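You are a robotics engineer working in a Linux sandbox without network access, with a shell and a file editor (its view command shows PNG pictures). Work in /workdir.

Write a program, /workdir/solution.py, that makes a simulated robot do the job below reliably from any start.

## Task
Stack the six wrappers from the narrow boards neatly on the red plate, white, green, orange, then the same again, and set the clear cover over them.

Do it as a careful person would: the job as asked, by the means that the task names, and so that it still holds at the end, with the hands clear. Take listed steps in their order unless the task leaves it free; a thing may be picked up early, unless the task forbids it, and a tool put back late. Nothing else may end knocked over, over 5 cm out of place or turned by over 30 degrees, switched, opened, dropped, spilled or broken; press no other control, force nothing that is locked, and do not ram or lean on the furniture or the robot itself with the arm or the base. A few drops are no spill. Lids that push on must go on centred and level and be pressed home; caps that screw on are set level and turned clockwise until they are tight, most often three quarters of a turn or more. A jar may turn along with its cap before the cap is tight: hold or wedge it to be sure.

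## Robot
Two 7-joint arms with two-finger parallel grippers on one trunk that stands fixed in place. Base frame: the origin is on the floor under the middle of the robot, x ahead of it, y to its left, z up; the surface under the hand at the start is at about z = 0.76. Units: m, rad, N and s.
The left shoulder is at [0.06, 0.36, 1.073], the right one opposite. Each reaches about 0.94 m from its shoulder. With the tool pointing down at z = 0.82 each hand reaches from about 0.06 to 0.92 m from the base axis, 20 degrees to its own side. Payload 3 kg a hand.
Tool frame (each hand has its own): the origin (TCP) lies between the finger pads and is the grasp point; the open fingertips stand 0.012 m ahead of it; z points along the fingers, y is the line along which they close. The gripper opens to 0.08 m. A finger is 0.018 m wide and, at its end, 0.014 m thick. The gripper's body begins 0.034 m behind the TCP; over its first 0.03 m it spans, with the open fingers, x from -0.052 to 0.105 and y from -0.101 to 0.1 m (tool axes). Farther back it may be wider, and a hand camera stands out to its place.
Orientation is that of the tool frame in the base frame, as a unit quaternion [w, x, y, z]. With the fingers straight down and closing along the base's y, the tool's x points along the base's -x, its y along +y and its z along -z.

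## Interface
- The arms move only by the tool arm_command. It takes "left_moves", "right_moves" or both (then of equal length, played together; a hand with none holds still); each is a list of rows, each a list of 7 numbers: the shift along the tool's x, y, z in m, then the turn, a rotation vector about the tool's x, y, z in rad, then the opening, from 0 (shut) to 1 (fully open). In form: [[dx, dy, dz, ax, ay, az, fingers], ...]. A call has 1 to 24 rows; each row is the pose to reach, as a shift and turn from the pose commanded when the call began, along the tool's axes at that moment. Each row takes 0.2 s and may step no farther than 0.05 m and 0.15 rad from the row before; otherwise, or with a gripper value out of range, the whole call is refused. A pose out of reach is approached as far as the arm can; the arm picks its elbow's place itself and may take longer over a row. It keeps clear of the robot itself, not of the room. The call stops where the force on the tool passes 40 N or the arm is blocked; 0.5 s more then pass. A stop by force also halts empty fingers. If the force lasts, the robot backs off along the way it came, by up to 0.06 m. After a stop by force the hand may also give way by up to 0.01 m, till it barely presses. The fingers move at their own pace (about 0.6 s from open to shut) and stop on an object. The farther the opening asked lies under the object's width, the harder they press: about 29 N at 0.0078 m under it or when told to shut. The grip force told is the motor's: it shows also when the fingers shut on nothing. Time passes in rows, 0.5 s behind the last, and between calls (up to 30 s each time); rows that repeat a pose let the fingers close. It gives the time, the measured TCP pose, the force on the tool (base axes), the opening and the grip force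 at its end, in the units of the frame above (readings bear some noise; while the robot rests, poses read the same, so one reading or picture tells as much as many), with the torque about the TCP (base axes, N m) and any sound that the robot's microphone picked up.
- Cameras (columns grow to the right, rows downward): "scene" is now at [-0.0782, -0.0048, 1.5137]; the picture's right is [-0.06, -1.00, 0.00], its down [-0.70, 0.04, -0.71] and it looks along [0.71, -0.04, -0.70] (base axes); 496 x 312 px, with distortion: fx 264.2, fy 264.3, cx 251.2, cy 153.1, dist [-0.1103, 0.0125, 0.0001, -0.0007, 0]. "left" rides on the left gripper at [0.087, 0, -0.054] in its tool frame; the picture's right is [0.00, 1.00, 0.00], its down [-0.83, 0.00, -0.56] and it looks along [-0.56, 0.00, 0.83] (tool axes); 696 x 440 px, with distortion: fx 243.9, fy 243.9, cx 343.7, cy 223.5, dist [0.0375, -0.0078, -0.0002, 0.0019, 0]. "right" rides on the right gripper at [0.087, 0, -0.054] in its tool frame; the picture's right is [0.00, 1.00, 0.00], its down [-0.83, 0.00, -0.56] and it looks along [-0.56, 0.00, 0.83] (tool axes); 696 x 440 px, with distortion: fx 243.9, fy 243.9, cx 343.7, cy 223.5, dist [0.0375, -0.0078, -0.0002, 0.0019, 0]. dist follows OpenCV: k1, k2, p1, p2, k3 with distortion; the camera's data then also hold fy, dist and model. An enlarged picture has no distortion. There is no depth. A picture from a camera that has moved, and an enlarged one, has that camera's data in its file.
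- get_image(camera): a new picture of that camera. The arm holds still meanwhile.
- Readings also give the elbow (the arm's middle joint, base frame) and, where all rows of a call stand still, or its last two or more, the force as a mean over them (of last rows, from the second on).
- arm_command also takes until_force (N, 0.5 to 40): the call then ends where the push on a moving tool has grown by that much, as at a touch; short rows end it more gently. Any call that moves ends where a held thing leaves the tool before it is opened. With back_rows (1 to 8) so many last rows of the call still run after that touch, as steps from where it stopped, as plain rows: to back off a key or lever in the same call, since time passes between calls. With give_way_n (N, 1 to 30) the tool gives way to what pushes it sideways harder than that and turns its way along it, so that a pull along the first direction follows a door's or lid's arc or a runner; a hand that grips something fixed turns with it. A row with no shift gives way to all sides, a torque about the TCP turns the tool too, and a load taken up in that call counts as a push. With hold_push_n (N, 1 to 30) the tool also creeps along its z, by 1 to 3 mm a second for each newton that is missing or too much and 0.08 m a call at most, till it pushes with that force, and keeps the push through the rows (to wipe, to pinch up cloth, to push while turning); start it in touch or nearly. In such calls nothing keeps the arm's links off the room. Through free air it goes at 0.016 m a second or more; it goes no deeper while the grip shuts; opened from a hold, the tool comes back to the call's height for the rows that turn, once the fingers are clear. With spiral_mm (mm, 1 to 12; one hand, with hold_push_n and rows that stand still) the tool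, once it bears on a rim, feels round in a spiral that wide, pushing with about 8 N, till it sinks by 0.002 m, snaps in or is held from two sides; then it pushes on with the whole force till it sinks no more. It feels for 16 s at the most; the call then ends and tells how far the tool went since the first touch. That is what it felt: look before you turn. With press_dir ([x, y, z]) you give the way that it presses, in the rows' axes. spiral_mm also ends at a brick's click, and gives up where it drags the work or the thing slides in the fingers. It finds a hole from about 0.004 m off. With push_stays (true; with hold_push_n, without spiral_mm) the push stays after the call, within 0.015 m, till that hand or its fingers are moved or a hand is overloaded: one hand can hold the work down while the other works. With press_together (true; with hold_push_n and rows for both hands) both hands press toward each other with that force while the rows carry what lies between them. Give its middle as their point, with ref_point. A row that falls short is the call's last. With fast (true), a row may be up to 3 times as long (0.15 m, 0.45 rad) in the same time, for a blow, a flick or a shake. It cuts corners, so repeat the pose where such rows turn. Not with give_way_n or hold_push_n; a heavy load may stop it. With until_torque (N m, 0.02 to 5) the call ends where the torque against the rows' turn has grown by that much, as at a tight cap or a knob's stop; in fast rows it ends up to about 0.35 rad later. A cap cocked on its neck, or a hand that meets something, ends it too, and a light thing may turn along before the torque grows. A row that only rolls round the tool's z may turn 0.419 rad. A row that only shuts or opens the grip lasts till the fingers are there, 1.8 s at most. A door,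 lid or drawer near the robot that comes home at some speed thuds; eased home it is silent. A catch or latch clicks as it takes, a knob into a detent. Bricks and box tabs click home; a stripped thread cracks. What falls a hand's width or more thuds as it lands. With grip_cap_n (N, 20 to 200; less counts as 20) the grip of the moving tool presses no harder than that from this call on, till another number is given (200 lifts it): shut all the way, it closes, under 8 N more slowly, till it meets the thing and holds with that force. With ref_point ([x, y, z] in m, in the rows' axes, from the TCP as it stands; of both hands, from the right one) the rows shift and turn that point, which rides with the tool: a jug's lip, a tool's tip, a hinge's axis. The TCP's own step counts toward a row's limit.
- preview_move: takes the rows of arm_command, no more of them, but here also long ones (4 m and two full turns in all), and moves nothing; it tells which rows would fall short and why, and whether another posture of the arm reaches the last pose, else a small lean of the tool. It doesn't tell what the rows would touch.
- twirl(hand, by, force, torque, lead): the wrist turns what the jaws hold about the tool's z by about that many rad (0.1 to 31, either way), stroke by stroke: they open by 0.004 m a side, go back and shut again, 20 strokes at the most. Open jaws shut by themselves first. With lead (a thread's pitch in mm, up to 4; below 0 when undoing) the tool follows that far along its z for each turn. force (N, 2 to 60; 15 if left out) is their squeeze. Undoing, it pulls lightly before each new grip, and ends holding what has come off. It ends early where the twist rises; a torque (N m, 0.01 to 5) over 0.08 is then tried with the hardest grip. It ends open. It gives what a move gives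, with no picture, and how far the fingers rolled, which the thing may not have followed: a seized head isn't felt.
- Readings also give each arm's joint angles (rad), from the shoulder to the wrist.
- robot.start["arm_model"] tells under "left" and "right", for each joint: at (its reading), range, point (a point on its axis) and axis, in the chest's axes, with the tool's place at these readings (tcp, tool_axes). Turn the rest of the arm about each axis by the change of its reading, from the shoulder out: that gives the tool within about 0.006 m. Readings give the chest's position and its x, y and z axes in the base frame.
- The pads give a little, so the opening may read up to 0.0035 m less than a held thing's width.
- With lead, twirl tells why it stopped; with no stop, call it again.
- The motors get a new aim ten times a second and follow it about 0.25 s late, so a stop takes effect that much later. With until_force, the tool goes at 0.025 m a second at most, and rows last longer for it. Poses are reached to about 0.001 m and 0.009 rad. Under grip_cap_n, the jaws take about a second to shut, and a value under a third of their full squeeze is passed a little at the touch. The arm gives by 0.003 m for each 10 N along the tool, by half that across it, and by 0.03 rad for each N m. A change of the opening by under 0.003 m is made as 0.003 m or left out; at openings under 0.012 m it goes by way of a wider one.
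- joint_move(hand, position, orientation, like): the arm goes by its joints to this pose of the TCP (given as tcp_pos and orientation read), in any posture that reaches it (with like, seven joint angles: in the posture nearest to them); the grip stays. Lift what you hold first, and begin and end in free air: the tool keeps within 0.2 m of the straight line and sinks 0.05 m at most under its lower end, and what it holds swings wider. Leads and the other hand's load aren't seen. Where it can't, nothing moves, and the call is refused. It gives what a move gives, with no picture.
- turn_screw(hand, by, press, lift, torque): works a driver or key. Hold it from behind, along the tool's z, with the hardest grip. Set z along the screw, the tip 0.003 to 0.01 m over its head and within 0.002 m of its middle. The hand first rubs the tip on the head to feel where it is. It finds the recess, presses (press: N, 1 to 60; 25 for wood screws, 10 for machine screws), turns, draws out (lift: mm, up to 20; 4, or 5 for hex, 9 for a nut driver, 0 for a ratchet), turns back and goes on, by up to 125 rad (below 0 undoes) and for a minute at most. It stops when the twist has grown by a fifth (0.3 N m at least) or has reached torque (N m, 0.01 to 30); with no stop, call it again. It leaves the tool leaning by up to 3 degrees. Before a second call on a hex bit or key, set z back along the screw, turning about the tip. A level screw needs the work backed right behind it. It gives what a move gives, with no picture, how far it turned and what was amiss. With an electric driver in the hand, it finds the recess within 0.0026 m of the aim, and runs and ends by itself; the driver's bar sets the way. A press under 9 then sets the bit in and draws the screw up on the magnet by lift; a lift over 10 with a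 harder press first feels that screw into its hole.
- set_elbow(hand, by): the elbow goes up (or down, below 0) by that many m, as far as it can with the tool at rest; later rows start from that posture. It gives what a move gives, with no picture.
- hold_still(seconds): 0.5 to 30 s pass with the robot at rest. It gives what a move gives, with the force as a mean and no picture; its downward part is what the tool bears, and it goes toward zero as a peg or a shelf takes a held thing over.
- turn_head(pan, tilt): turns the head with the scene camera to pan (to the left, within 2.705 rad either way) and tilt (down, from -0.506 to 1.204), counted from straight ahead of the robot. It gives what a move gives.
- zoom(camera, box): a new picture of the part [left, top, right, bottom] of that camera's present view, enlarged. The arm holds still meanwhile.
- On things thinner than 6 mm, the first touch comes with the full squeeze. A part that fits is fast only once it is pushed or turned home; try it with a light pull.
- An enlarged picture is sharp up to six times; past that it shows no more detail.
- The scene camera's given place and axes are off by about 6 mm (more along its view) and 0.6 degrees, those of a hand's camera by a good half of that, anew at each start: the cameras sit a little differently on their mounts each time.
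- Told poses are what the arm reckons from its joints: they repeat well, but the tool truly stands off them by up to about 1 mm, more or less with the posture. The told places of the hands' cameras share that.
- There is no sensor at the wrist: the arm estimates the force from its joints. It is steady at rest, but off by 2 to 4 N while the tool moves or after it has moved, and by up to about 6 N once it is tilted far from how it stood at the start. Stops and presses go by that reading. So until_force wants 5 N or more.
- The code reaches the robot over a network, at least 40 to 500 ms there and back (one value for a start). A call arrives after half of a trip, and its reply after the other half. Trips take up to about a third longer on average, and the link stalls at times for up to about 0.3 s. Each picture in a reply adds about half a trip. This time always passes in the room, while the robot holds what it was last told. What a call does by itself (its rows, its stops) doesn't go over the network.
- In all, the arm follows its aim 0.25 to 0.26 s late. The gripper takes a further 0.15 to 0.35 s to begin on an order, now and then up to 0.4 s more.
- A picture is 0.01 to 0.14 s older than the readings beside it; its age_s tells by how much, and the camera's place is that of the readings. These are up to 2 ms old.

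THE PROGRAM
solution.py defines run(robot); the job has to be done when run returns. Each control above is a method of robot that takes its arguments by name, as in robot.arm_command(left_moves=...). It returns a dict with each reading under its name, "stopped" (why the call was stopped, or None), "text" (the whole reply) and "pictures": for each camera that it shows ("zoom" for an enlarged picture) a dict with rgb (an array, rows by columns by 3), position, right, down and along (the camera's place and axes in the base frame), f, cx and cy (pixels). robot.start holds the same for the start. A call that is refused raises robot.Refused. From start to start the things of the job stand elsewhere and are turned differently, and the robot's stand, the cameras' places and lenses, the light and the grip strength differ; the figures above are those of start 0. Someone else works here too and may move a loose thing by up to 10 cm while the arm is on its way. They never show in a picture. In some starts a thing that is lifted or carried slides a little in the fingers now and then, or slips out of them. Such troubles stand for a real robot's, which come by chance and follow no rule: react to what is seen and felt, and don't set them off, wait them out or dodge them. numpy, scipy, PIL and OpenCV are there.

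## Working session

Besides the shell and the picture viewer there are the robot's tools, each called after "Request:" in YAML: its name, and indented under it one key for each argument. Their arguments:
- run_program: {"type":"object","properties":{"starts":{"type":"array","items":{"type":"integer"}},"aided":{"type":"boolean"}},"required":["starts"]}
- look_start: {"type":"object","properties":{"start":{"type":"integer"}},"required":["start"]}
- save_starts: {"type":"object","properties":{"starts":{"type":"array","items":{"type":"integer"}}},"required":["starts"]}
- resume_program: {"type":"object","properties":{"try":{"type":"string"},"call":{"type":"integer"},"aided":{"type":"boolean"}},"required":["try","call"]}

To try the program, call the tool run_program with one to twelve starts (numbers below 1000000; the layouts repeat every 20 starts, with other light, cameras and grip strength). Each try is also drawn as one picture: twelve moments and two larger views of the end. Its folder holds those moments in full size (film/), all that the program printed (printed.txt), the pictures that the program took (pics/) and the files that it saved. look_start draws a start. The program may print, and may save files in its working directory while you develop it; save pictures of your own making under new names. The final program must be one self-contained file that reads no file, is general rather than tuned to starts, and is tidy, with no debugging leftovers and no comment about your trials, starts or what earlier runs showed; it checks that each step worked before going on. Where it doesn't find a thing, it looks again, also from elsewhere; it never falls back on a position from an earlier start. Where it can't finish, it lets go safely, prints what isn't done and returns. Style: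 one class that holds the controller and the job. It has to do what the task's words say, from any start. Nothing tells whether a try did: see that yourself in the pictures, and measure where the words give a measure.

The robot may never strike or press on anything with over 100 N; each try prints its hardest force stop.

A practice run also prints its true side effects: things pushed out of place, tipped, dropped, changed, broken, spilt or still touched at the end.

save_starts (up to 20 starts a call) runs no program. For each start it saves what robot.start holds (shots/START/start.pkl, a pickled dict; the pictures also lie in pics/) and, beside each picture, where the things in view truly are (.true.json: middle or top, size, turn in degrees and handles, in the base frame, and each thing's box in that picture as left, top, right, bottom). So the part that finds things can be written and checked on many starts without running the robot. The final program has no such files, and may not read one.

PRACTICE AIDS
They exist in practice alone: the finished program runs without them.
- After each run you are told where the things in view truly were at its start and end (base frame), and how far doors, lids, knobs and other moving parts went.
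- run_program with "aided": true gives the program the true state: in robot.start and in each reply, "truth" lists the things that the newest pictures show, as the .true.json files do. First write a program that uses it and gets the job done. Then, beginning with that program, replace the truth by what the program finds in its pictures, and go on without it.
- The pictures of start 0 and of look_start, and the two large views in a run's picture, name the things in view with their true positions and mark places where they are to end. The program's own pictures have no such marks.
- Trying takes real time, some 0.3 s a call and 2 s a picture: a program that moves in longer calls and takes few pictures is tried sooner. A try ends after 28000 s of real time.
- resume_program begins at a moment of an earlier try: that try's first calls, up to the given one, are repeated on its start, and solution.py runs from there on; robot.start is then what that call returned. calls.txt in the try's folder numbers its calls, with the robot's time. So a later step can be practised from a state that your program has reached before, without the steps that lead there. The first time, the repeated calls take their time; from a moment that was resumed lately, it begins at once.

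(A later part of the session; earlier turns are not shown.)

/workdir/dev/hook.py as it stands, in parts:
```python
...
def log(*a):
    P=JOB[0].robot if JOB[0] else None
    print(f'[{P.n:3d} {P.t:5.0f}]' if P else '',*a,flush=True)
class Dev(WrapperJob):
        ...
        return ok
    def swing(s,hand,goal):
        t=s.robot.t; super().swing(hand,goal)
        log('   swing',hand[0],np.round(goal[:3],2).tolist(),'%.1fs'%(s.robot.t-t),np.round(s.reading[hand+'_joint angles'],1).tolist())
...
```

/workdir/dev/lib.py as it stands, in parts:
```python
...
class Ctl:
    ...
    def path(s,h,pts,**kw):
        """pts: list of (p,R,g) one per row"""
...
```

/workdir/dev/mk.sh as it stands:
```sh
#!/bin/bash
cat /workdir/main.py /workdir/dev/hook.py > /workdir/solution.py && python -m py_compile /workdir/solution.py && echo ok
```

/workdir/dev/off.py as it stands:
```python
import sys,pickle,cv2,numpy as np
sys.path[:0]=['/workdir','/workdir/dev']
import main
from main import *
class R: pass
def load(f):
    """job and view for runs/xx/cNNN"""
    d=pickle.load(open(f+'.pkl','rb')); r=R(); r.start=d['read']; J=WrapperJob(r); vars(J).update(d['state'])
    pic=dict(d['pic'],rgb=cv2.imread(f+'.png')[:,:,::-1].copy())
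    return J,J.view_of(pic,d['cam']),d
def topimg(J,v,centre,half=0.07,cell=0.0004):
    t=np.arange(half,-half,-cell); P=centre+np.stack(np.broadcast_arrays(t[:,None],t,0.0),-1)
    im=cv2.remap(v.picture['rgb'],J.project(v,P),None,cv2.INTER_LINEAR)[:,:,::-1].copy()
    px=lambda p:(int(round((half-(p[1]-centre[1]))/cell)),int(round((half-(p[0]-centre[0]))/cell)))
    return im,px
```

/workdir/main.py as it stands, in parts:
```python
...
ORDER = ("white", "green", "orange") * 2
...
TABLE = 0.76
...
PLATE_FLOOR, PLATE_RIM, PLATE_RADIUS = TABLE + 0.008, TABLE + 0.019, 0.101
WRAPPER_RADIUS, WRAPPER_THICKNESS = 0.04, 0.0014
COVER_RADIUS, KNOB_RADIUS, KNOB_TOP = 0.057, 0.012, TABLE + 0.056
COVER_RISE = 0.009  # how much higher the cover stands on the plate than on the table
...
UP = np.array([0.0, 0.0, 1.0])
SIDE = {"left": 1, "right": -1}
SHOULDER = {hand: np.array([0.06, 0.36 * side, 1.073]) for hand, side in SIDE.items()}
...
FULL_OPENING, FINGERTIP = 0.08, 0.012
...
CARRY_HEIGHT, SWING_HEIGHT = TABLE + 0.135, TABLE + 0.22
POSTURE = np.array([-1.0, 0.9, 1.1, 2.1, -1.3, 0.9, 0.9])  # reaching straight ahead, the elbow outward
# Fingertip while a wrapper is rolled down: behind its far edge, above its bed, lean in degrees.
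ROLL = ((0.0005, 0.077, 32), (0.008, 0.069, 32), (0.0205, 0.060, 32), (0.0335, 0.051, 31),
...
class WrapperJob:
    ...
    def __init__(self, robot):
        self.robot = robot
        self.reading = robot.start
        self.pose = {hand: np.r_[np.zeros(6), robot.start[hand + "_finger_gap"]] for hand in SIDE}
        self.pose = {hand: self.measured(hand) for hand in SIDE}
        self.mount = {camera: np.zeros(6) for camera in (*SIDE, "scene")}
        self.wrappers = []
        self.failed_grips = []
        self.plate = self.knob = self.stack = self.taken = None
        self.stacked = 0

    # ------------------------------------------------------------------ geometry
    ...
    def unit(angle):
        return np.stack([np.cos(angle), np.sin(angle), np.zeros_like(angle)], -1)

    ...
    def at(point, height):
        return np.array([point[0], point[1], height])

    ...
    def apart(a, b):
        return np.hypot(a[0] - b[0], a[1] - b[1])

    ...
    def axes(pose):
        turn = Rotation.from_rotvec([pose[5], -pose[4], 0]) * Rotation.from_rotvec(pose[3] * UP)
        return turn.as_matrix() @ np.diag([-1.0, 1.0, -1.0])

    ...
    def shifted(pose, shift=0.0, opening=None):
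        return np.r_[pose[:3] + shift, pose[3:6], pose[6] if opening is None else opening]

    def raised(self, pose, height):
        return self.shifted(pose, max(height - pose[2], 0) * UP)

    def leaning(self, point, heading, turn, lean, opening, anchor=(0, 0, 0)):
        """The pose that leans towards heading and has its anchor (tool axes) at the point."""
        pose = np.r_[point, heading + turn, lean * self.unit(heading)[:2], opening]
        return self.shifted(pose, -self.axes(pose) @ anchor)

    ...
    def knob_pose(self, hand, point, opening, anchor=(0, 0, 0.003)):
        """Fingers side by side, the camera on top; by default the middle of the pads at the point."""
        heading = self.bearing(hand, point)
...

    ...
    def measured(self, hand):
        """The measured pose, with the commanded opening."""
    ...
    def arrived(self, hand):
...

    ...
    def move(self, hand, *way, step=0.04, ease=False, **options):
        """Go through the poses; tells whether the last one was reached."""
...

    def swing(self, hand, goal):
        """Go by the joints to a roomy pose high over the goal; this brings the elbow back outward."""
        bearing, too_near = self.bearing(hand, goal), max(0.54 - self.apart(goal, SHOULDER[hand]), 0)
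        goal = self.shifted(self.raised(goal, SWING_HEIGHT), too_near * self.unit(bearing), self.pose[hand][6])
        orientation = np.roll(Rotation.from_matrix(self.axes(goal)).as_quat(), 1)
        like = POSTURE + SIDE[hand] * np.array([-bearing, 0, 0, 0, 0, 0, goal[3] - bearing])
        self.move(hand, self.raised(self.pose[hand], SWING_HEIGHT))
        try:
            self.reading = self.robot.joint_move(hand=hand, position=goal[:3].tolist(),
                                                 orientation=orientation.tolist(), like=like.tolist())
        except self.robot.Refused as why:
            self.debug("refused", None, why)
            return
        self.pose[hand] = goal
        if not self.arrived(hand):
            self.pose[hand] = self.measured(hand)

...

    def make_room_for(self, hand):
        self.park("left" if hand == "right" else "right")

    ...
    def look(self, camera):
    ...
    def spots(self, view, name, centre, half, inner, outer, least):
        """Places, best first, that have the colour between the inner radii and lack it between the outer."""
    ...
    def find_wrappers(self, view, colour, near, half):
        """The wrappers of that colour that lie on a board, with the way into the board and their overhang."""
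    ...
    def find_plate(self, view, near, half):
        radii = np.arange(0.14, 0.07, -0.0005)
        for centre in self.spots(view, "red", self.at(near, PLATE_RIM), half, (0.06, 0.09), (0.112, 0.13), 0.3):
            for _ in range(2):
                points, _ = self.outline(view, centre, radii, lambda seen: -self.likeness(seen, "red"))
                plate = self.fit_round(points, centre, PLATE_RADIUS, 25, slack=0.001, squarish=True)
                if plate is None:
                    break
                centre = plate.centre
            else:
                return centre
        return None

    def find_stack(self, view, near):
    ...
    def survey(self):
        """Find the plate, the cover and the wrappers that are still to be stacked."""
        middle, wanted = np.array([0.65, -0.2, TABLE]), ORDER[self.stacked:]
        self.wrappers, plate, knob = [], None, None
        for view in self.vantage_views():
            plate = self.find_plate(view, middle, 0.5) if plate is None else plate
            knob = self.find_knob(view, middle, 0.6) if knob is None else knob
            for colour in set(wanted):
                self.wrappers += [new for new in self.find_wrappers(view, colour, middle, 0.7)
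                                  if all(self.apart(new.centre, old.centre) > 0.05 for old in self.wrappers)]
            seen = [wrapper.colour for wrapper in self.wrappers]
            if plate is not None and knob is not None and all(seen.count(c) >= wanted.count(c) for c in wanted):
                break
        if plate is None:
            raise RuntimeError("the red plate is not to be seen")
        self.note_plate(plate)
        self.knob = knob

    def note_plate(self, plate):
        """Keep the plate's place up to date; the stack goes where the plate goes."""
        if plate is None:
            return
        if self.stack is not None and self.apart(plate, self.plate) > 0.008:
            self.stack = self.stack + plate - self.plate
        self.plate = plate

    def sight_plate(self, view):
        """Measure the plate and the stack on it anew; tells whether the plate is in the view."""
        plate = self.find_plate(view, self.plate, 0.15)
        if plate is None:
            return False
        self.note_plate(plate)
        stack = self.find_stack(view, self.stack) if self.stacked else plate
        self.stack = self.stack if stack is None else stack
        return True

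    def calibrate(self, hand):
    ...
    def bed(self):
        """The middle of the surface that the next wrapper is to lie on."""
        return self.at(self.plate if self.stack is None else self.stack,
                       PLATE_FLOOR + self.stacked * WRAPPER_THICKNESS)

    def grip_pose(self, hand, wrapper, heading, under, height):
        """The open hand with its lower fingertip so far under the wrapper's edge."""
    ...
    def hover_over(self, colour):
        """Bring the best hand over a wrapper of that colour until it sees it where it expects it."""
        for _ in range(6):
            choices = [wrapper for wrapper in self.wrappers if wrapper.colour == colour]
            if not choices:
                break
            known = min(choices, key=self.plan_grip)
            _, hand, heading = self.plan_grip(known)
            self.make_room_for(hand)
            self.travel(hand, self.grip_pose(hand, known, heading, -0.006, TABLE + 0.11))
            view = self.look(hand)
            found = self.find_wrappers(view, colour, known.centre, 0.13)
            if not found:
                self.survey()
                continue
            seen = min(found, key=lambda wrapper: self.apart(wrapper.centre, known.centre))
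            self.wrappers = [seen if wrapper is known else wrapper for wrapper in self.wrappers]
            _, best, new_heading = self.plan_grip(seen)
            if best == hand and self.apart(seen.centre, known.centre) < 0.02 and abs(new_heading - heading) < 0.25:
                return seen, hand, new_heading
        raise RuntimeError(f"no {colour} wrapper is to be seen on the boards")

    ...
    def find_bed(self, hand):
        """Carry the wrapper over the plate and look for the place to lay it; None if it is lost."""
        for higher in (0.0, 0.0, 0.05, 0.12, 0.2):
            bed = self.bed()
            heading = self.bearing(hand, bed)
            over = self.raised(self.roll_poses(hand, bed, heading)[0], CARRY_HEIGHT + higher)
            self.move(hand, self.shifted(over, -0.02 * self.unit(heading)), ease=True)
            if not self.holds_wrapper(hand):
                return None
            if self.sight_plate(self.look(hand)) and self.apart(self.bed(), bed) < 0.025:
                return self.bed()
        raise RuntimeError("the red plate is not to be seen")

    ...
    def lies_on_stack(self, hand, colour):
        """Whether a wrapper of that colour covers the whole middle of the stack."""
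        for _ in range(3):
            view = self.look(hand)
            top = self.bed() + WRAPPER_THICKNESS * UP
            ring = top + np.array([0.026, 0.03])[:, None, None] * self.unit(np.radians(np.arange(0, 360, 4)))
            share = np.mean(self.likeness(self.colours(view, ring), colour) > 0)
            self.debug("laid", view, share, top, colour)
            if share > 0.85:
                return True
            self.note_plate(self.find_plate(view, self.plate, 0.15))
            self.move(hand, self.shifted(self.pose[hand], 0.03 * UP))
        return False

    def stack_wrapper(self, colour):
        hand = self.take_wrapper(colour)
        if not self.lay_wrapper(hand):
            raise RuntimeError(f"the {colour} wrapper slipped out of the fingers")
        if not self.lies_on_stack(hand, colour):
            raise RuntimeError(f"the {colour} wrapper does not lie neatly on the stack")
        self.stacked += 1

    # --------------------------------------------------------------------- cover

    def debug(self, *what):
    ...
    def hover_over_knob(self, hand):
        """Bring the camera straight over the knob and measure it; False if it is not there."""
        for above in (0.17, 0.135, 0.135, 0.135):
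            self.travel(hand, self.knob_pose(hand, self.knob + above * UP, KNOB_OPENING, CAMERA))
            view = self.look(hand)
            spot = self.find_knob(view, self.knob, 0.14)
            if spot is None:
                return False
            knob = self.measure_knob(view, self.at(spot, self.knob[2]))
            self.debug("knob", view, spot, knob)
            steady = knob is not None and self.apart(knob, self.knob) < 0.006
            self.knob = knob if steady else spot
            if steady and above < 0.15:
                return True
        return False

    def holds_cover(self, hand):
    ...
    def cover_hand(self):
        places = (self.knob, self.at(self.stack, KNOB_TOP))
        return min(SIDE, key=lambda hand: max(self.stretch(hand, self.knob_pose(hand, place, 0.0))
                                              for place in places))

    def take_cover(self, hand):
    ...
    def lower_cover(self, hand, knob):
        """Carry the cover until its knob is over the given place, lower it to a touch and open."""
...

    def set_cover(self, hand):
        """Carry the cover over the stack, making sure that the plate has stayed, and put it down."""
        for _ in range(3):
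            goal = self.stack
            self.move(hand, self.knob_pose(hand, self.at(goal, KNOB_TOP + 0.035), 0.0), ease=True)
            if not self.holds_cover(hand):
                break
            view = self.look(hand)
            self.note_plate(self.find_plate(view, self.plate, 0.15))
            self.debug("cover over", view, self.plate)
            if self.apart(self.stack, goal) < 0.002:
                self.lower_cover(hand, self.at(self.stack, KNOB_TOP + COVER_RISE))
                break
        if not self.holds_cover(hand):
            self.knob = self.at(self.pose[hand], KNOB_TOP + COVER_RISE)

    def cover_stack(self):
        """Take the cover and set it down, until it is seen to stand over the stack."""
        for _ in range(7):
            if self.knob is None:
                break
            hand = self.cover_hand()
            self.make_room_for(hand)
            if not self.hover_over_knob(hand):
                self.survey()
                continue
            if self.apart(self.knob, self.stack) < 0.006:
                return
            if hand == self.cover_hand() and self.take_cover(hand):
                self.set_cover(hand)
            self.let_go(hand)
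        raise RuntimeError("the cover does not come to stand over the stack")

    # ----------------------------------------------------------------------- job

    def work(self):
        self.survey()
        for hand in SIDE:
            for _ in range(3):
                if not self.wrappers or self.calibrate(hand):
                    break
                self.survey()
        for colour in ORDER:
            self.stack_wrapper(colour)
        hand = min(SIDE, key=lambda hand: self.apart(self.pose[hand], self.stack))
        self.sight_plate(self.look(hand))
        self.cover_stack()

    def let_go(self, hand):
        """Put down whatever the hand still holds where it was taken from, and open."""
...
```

View /tmp/m.png

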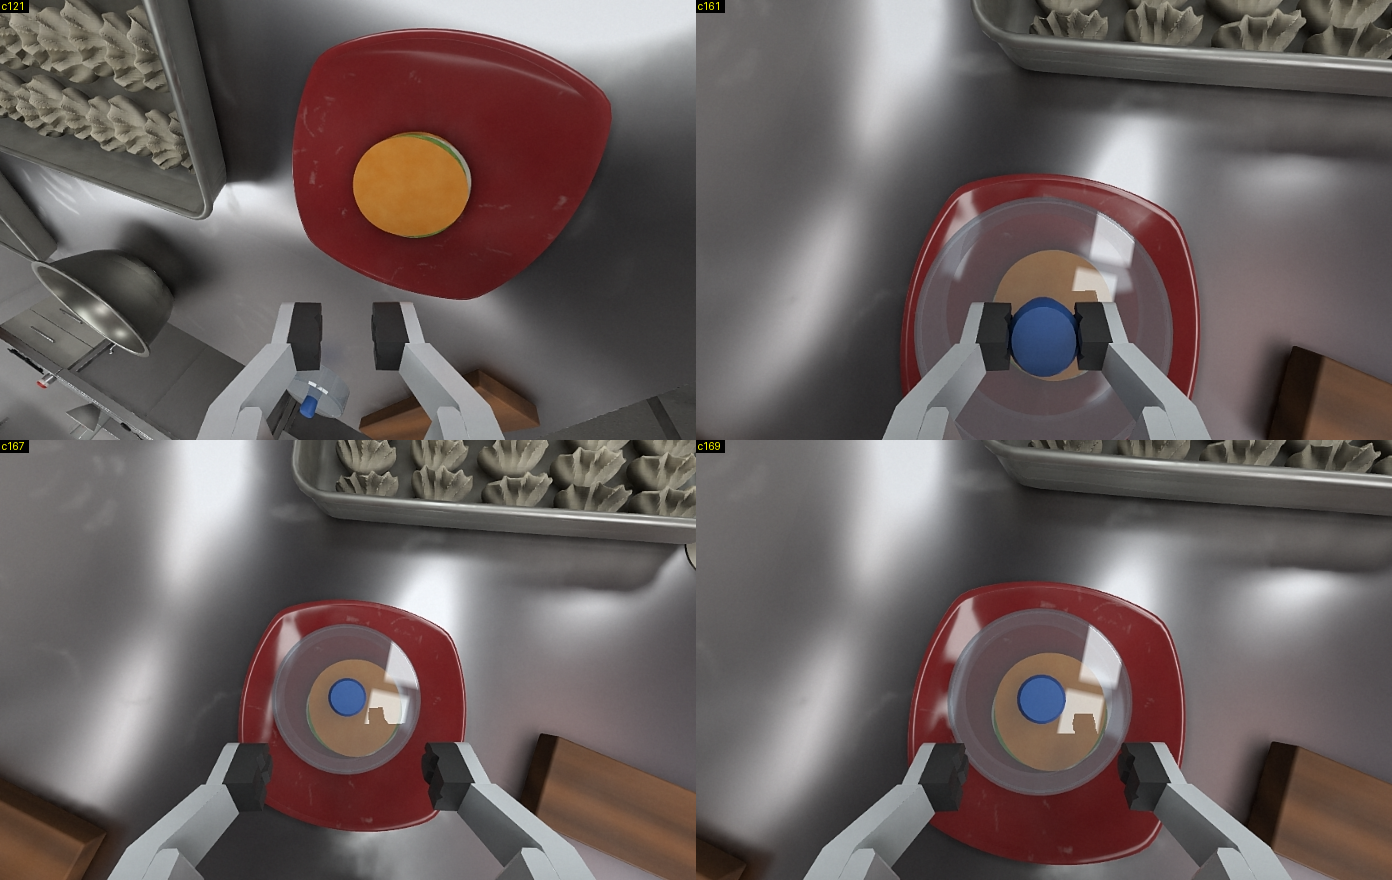

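```bash
cd /workdir && cp main.py dev/main_v1.py && python - <<'E'
s=open('main.py').read()
def rep(a,b,n=1):
    global s
    assert s.count(a)==n,(s.count(a),a)
    s=s.replace(a,b)
rep('''POSTURE = np.array([-1.0, 0.9, 1.1, 2.1, -1.3, 0.9, 0.9])  # reaching straight ahead, the elbow outward
''','''# Joint angles for reaching straight ahead: the elbow outward; close by, the wrist away from the shoulder.
FAR_POSTURE = np.array([-1.0, 0.9, 1.1, 2.1, -1.3, 0.9, 0.9])
NEAR_POSTURE = np.array([-1.7, 0.6, 1.4, 2.7, -2.3, 0.3, 1.5])
''')
rep('''        self.plate = self.knob = self.stack = self.taken = None
        self.stacked = 0
''','''        self.plate = self.knob = self.taken = None
        self.stacked, self.off_centre = 0, np.zeros(3)
''')
a=s.index('    def swing(self'); b=s.index('    def make_room_for')
s=s[:a]+'''    def swing(self, hand, goal, posture):
        """Go by the joints, to end in the posture nearest to the given one."""
        bearing = self.bearing(hand, goal)
        like = posture + SIDE[hand] * np.array([-bearing, 0, 0, 0, 0, 0, goal[3] - bearing])
        orientation = np.roll(Rotation.from_matrix(self.axes(goal)).as_quat(), 1)
        try:
            self.reading = self.robot.joint_move(hand=hand, position=goal[:3].tolist(),
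                                                 orientation=orientation.tolist(), like=like.tolist())
        except self.robot.Refused as why:
            self.debug("refused", None, why)
            return
        self.pose[hand] = self.shifted(goal, opening=self.pose[hand][6])
        if not self.arrived(hand):
            self.pose[hand] = self.measured(hand)

    def travel(self, hand, goal, cramped=False):
        """Bring an empty hand to a pose in free air, rising first and sinking last; tells whether it got there."""
        too_near = max(0.54 - self.apart(goal, SHOULDER[hand]), 0) * self.unit(self.bearing(hand, goal))
        for attempt in range(2):
            if attempt or self.apart(self.pose[hand], goal) > 0.15:
                self.move(hand, self.raised(self.pose[hand], SWING_HEIGHT))
                self.swing(hand, self.raised(self.shifted(goal, too_near), SWING_HEIGHT), FAR_POSTURE)
            if too_near.any() and bool(attempt) != cramped:
                self.swing(hand, self.raised(goal, CARRY_HEIGHT), NEAR_POSTURE)
            height = max(self.pose[hand][2], goal[2], TABLE + 0.11)
            if self.move(hand, self.raised(self.pose[hand], height), self.raised(goal, height), goal, goal):
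                return True
        return False

    def park(self, hand):
        place = np.array([0.58, 0.58 * SIDE[hand], 1.02])
        goal = self.leaning(place, 0.0, -SIDE[hand] * 1.2, 0.0, FULL_OPENING)
        if np.linalg.norm(self.pose[hand] - goal) > 0.02 and not self.travel(hand, goal):
            raise RuntimeError(f"the {hand} arm does not get out of the way")

'''+s[b:]
rep('''        radii = np.arange(0.14, 0.07, -0.0005)
        for centre in self.spots(view, "red", self.at(near, PLATE_RIM), half, (0.06, 0.09), (0.112, 0.13), 0.3):
''','''        """The middle of the plate, from its rim; the expected place is tried last, for a plate half hidden."""
        near, radii = self.at(near, PLATE_RIM), np.arange(0.14, 0.07, -0.0005)
        for centre in self.spots(view, "red", near, half, (0.06, 0.09), (0.112, 0.13), 0.3) + [near]:
''')
rep('''        self.note_plate(plate)
        self.knob = knob

    def note_plate(self, plate):
        """Keep the plate's place up to date; the stack goes where the plate goes."""
        if plate is None:
            return
        if self.stack is not None and self.apart(plate, self.plate) > 0.008:
            self.stack = self.stack + plate - self.plate
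        self.plate = plate

    def sight_plate(self, view):
        """Measure the plate and the stack on it anew; tells whether the plate is in the view."""
        plate = self.find_plate(view, self.plate, 0.15)
        if plate is None:
            return False
        self.note_plate(plate)
        stack = self.find_stack(view, self.stack) if self.stacked else plate
        self.stack = self.stack if stack is None else stack
        return True
''','''        self.plate, self.knob = plate, knob

    def sight_plate(self, view):
        """Measure the plate anew; tells whether it is in the view."""
        plate = self.find_plate(view, self.plate, 0.15)
        self.plate = self.plate if plate is None else plate
        return plate is not None

    def sight_stack(self, view):
        """Measure the plate anew, and where the stack lies on it; tells whether the plate is in the view."""
        if not self.sight_plate(view):
            return False
        stack = self.find_stack(view, self.bed()) if self.stacked else None
        self.off_centre = self.off_centre if stack is None else stack - self.plate
        return True
''')
rep('''        return self.at(self.plate if self.stack is None else self.stack,
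                       PLATE_FLOOR + self.stacked * WRAPPER_THICKNESS)
''','''        return self.at(self.plate + self.off_centre, PLATE_FLOOR + self.stacked * WRAPPER_THICKNESS)
''')
rep('''            self.travel(hand, self.grip_pose(hand, known, heading, -0.006, TABLE + 0.11))
            view = self.look(hand)
            found = self.find_wrappers(view, colour, known.centre, 0.13)
''','''            over = self.grip_pose(hand, known, heading, -0.006, TABLE + 0.11)
            if not self.travel(hand, over, cramped=self.apart(over, SHOULDER[hand]) < 0.45):
                self.failed_grips.append((hand, known.centre, heading))
                continue
            found = self.find_wrappers(self.look(hand), colour, known.centre, 0.13)
''')
rep('''        raise RuntimeError(f"no {colour} wrapper is to be seen on the boards")''','''        raise RuntimeError(f"no {colour} wrapper is to be seen and reached on the boards")''')
rep('''            if self.sight_plate(self.look(hand)) and self.apart(self.bed(), bed) < 0.025:''','''            if self.sight_stack(self.look(hand)) and self.apart(self.bed(), bed) < 0.025:''')
rep('''            self.note_plate(self.find_plate(view, self.plate, 0.15))
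            self.move(hand, self.shifted(self.pose[hand], 0.03 * UP))
''','''            self.sight_plate(view)
            self.move(hand, self.shifted(self.pose[hand], 0.03 * UP))
''')
rep('''        """Bring the camera straight over the knob and measure it; False if it is not there."""''','''        """Bring the camera straight over the knob and measure it; gives the view, or None if it is not there."""''')
rep('''            if spot is None:
                return False
            knob''','''            if spot is None:
                break
            knob''')
rep('''            if steady and above < 0.15:
                return True
        return False
''','''            if steady and above < 0.15:
                return view
        return None
''')
rep("self.at(self.stack, KNOB_TOP))","self.at(self.bed(), KNOB_TOP))")
a=s.index('    def set_cover'); b=s.index('    # ----------------------------------------------------------------------- job')
s=s[:a]+'''    def set_cover(self, hand):
        """Carry the cover over the stack and, once the plate is seen to be there, put it down."""
        for back, higher in ((0.0, 0.0), (0.0, 0.0), (0.08, 0.03), (0.0, 0.0), (0.12, 0.08), (0.0, 0.0)):
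            over = self.at(self.bed(), KNOB_TOP + 0.035 + higher) - back * self.unit(self.bearing(hand, self.bed()))
            self.move(hand, self.knob_pose(hand, over, 0.0), ease=True)
            if not self.holds_cover(hand):
                break
            seen = self.sight_plate(self.look(hand))
            self.debug("cover over", None, self.plate, seen)
            if seen and self.apart(self.bed(), over) < 0.02:
                self.lower_cover(hand, self.at(self.bed(), KNOB_TOP + COVER_RISE))
                break
        if not self.holds_cover(hand):
            self.knob = self.at(self.pose[hand], KNOB_TOP + COVER_RISE)

    def cover_stack(self):
        """Take the cover and set it down, until it is seen to stand over the stack."""
        for _ in range(8):
            if self.knob is None:
                break
            hand = self.cover_hand()
            self.make_room_for(hand)
            view = self.hover_over_knob(hand)
            if view is None or (self.apart(self.knob, self.plate) < 0.06 and not self.sight_plate(view)):
                self.survey()
                continue
            if self.apart(self.knob, self.bed()) < 0.006:
                return
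            if hand == self.cover_hand() and self.take_cover(hand):
                self.set_cover(hand)
            self.let_go(hand)
        raise RuntimeError("the cover does not come to stand over the stack")

'''+s[b:]
rep('''        hand = min(SIDE, key=lambda hand: self.apart(self.pose[hand], self.stack))
        self.sight_plate(self.look(hand))
        self.cover_stack()
''','''        self.cover_stack()
''')
rep('''        self.stacked += 1
''','''        self.stacked += 1
        if self.stacked == len(ORDER):
            self.sight_stack(self.look(hand))
''')
open('main.py','w').write(s)
h=open('dev/hook.py').read()
h=h.replace('''    def swing(s,hand,goal):
        t=s.robot.t; super().swing(hand,goal)''','''    def swing(s,hand,goal,posture):
        t=s.robot.t; super().swing(hand,goal,posture)''')
open('dev/hook.py','w').write(h)
E
grep -n "self.stack\b\|note_plate" main.py; dev/mk.sh
cat > /tmp/t.py <<'E'
import sys,glob,re; sys.path.insert(0,'/workdir/dev')
from off import *
np.set_printoptions(precision=1,suppress=True)
for run in sorted(glob.glob('/workdir/runs/01[589]_*')):
    L=open(run+'/log.txt').read().split('\n'); out=''
    ns=[int(l[1:4]) for l in L if 'cover over' in l]
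    if not ns: continue
    ns+= [int(l[1:4]) for l in L if 'knob spot' in l][-2:]
    for n in ns:
        J,v,d=load(f'{run}/c{n:03d}')
        T=[np.array(t['centre']) for t in d['truth'] if t['name']=='red plate']
        p=J.find_plate(v,J.plate+[0.006,0.006,0],0.15)
        out+=' %s'%('none' if p is None else (1000*(p-T[0])[:2] if T else 'nt'))
    print(run[-11:],out)
E
python /tmp/t.py
```

```text
ok
/015_start5  [-0.7  0.2] [0.9 1.5] [0.7 1.3]
/015_start6  [1.4 1.9] [0.5 1.6] [0.6 1.5]
/015_start7  [0.7 2.6] [0.8 1.3] [0.6 1.2]
/015_start8  [0.7 2.3] [0.2 2.1] [0.1 2.4]
018_start10  [1.9 1.5] [0.9 1.5] [1.  1.2]
018_start11  [1.1 2.1] [0.4 2. ] [0.4 1.6]
018_start12  [2.2 3. ] [1.1 1.1] [1. 1.]
/018_start4  [0.3 1. ] [1.2 1.3] [1.  1.1]
/018_start9  [0.3 2.7] [0.5 2.3] [0.5 2.5]
019_start13  [-1.2  1.1] [0.8 1.2] [0.3 1.2]
019_start15  [0.7 2.6] [1.1 1.8] [0.8 1.8]
019_start16  [2.1 1.1] [-0.4  2.4] [-0.4  1.8]
019_start17  [1.1 0.6] [0.2 0.2] [0.3 0.2]
019_start18  [-0.9  2.1] [0.  2.1] [0.1 2.2]
019_start19  [ 1.1 -0.9] [0.6 0.7] [ 0.8 -0.3]
```

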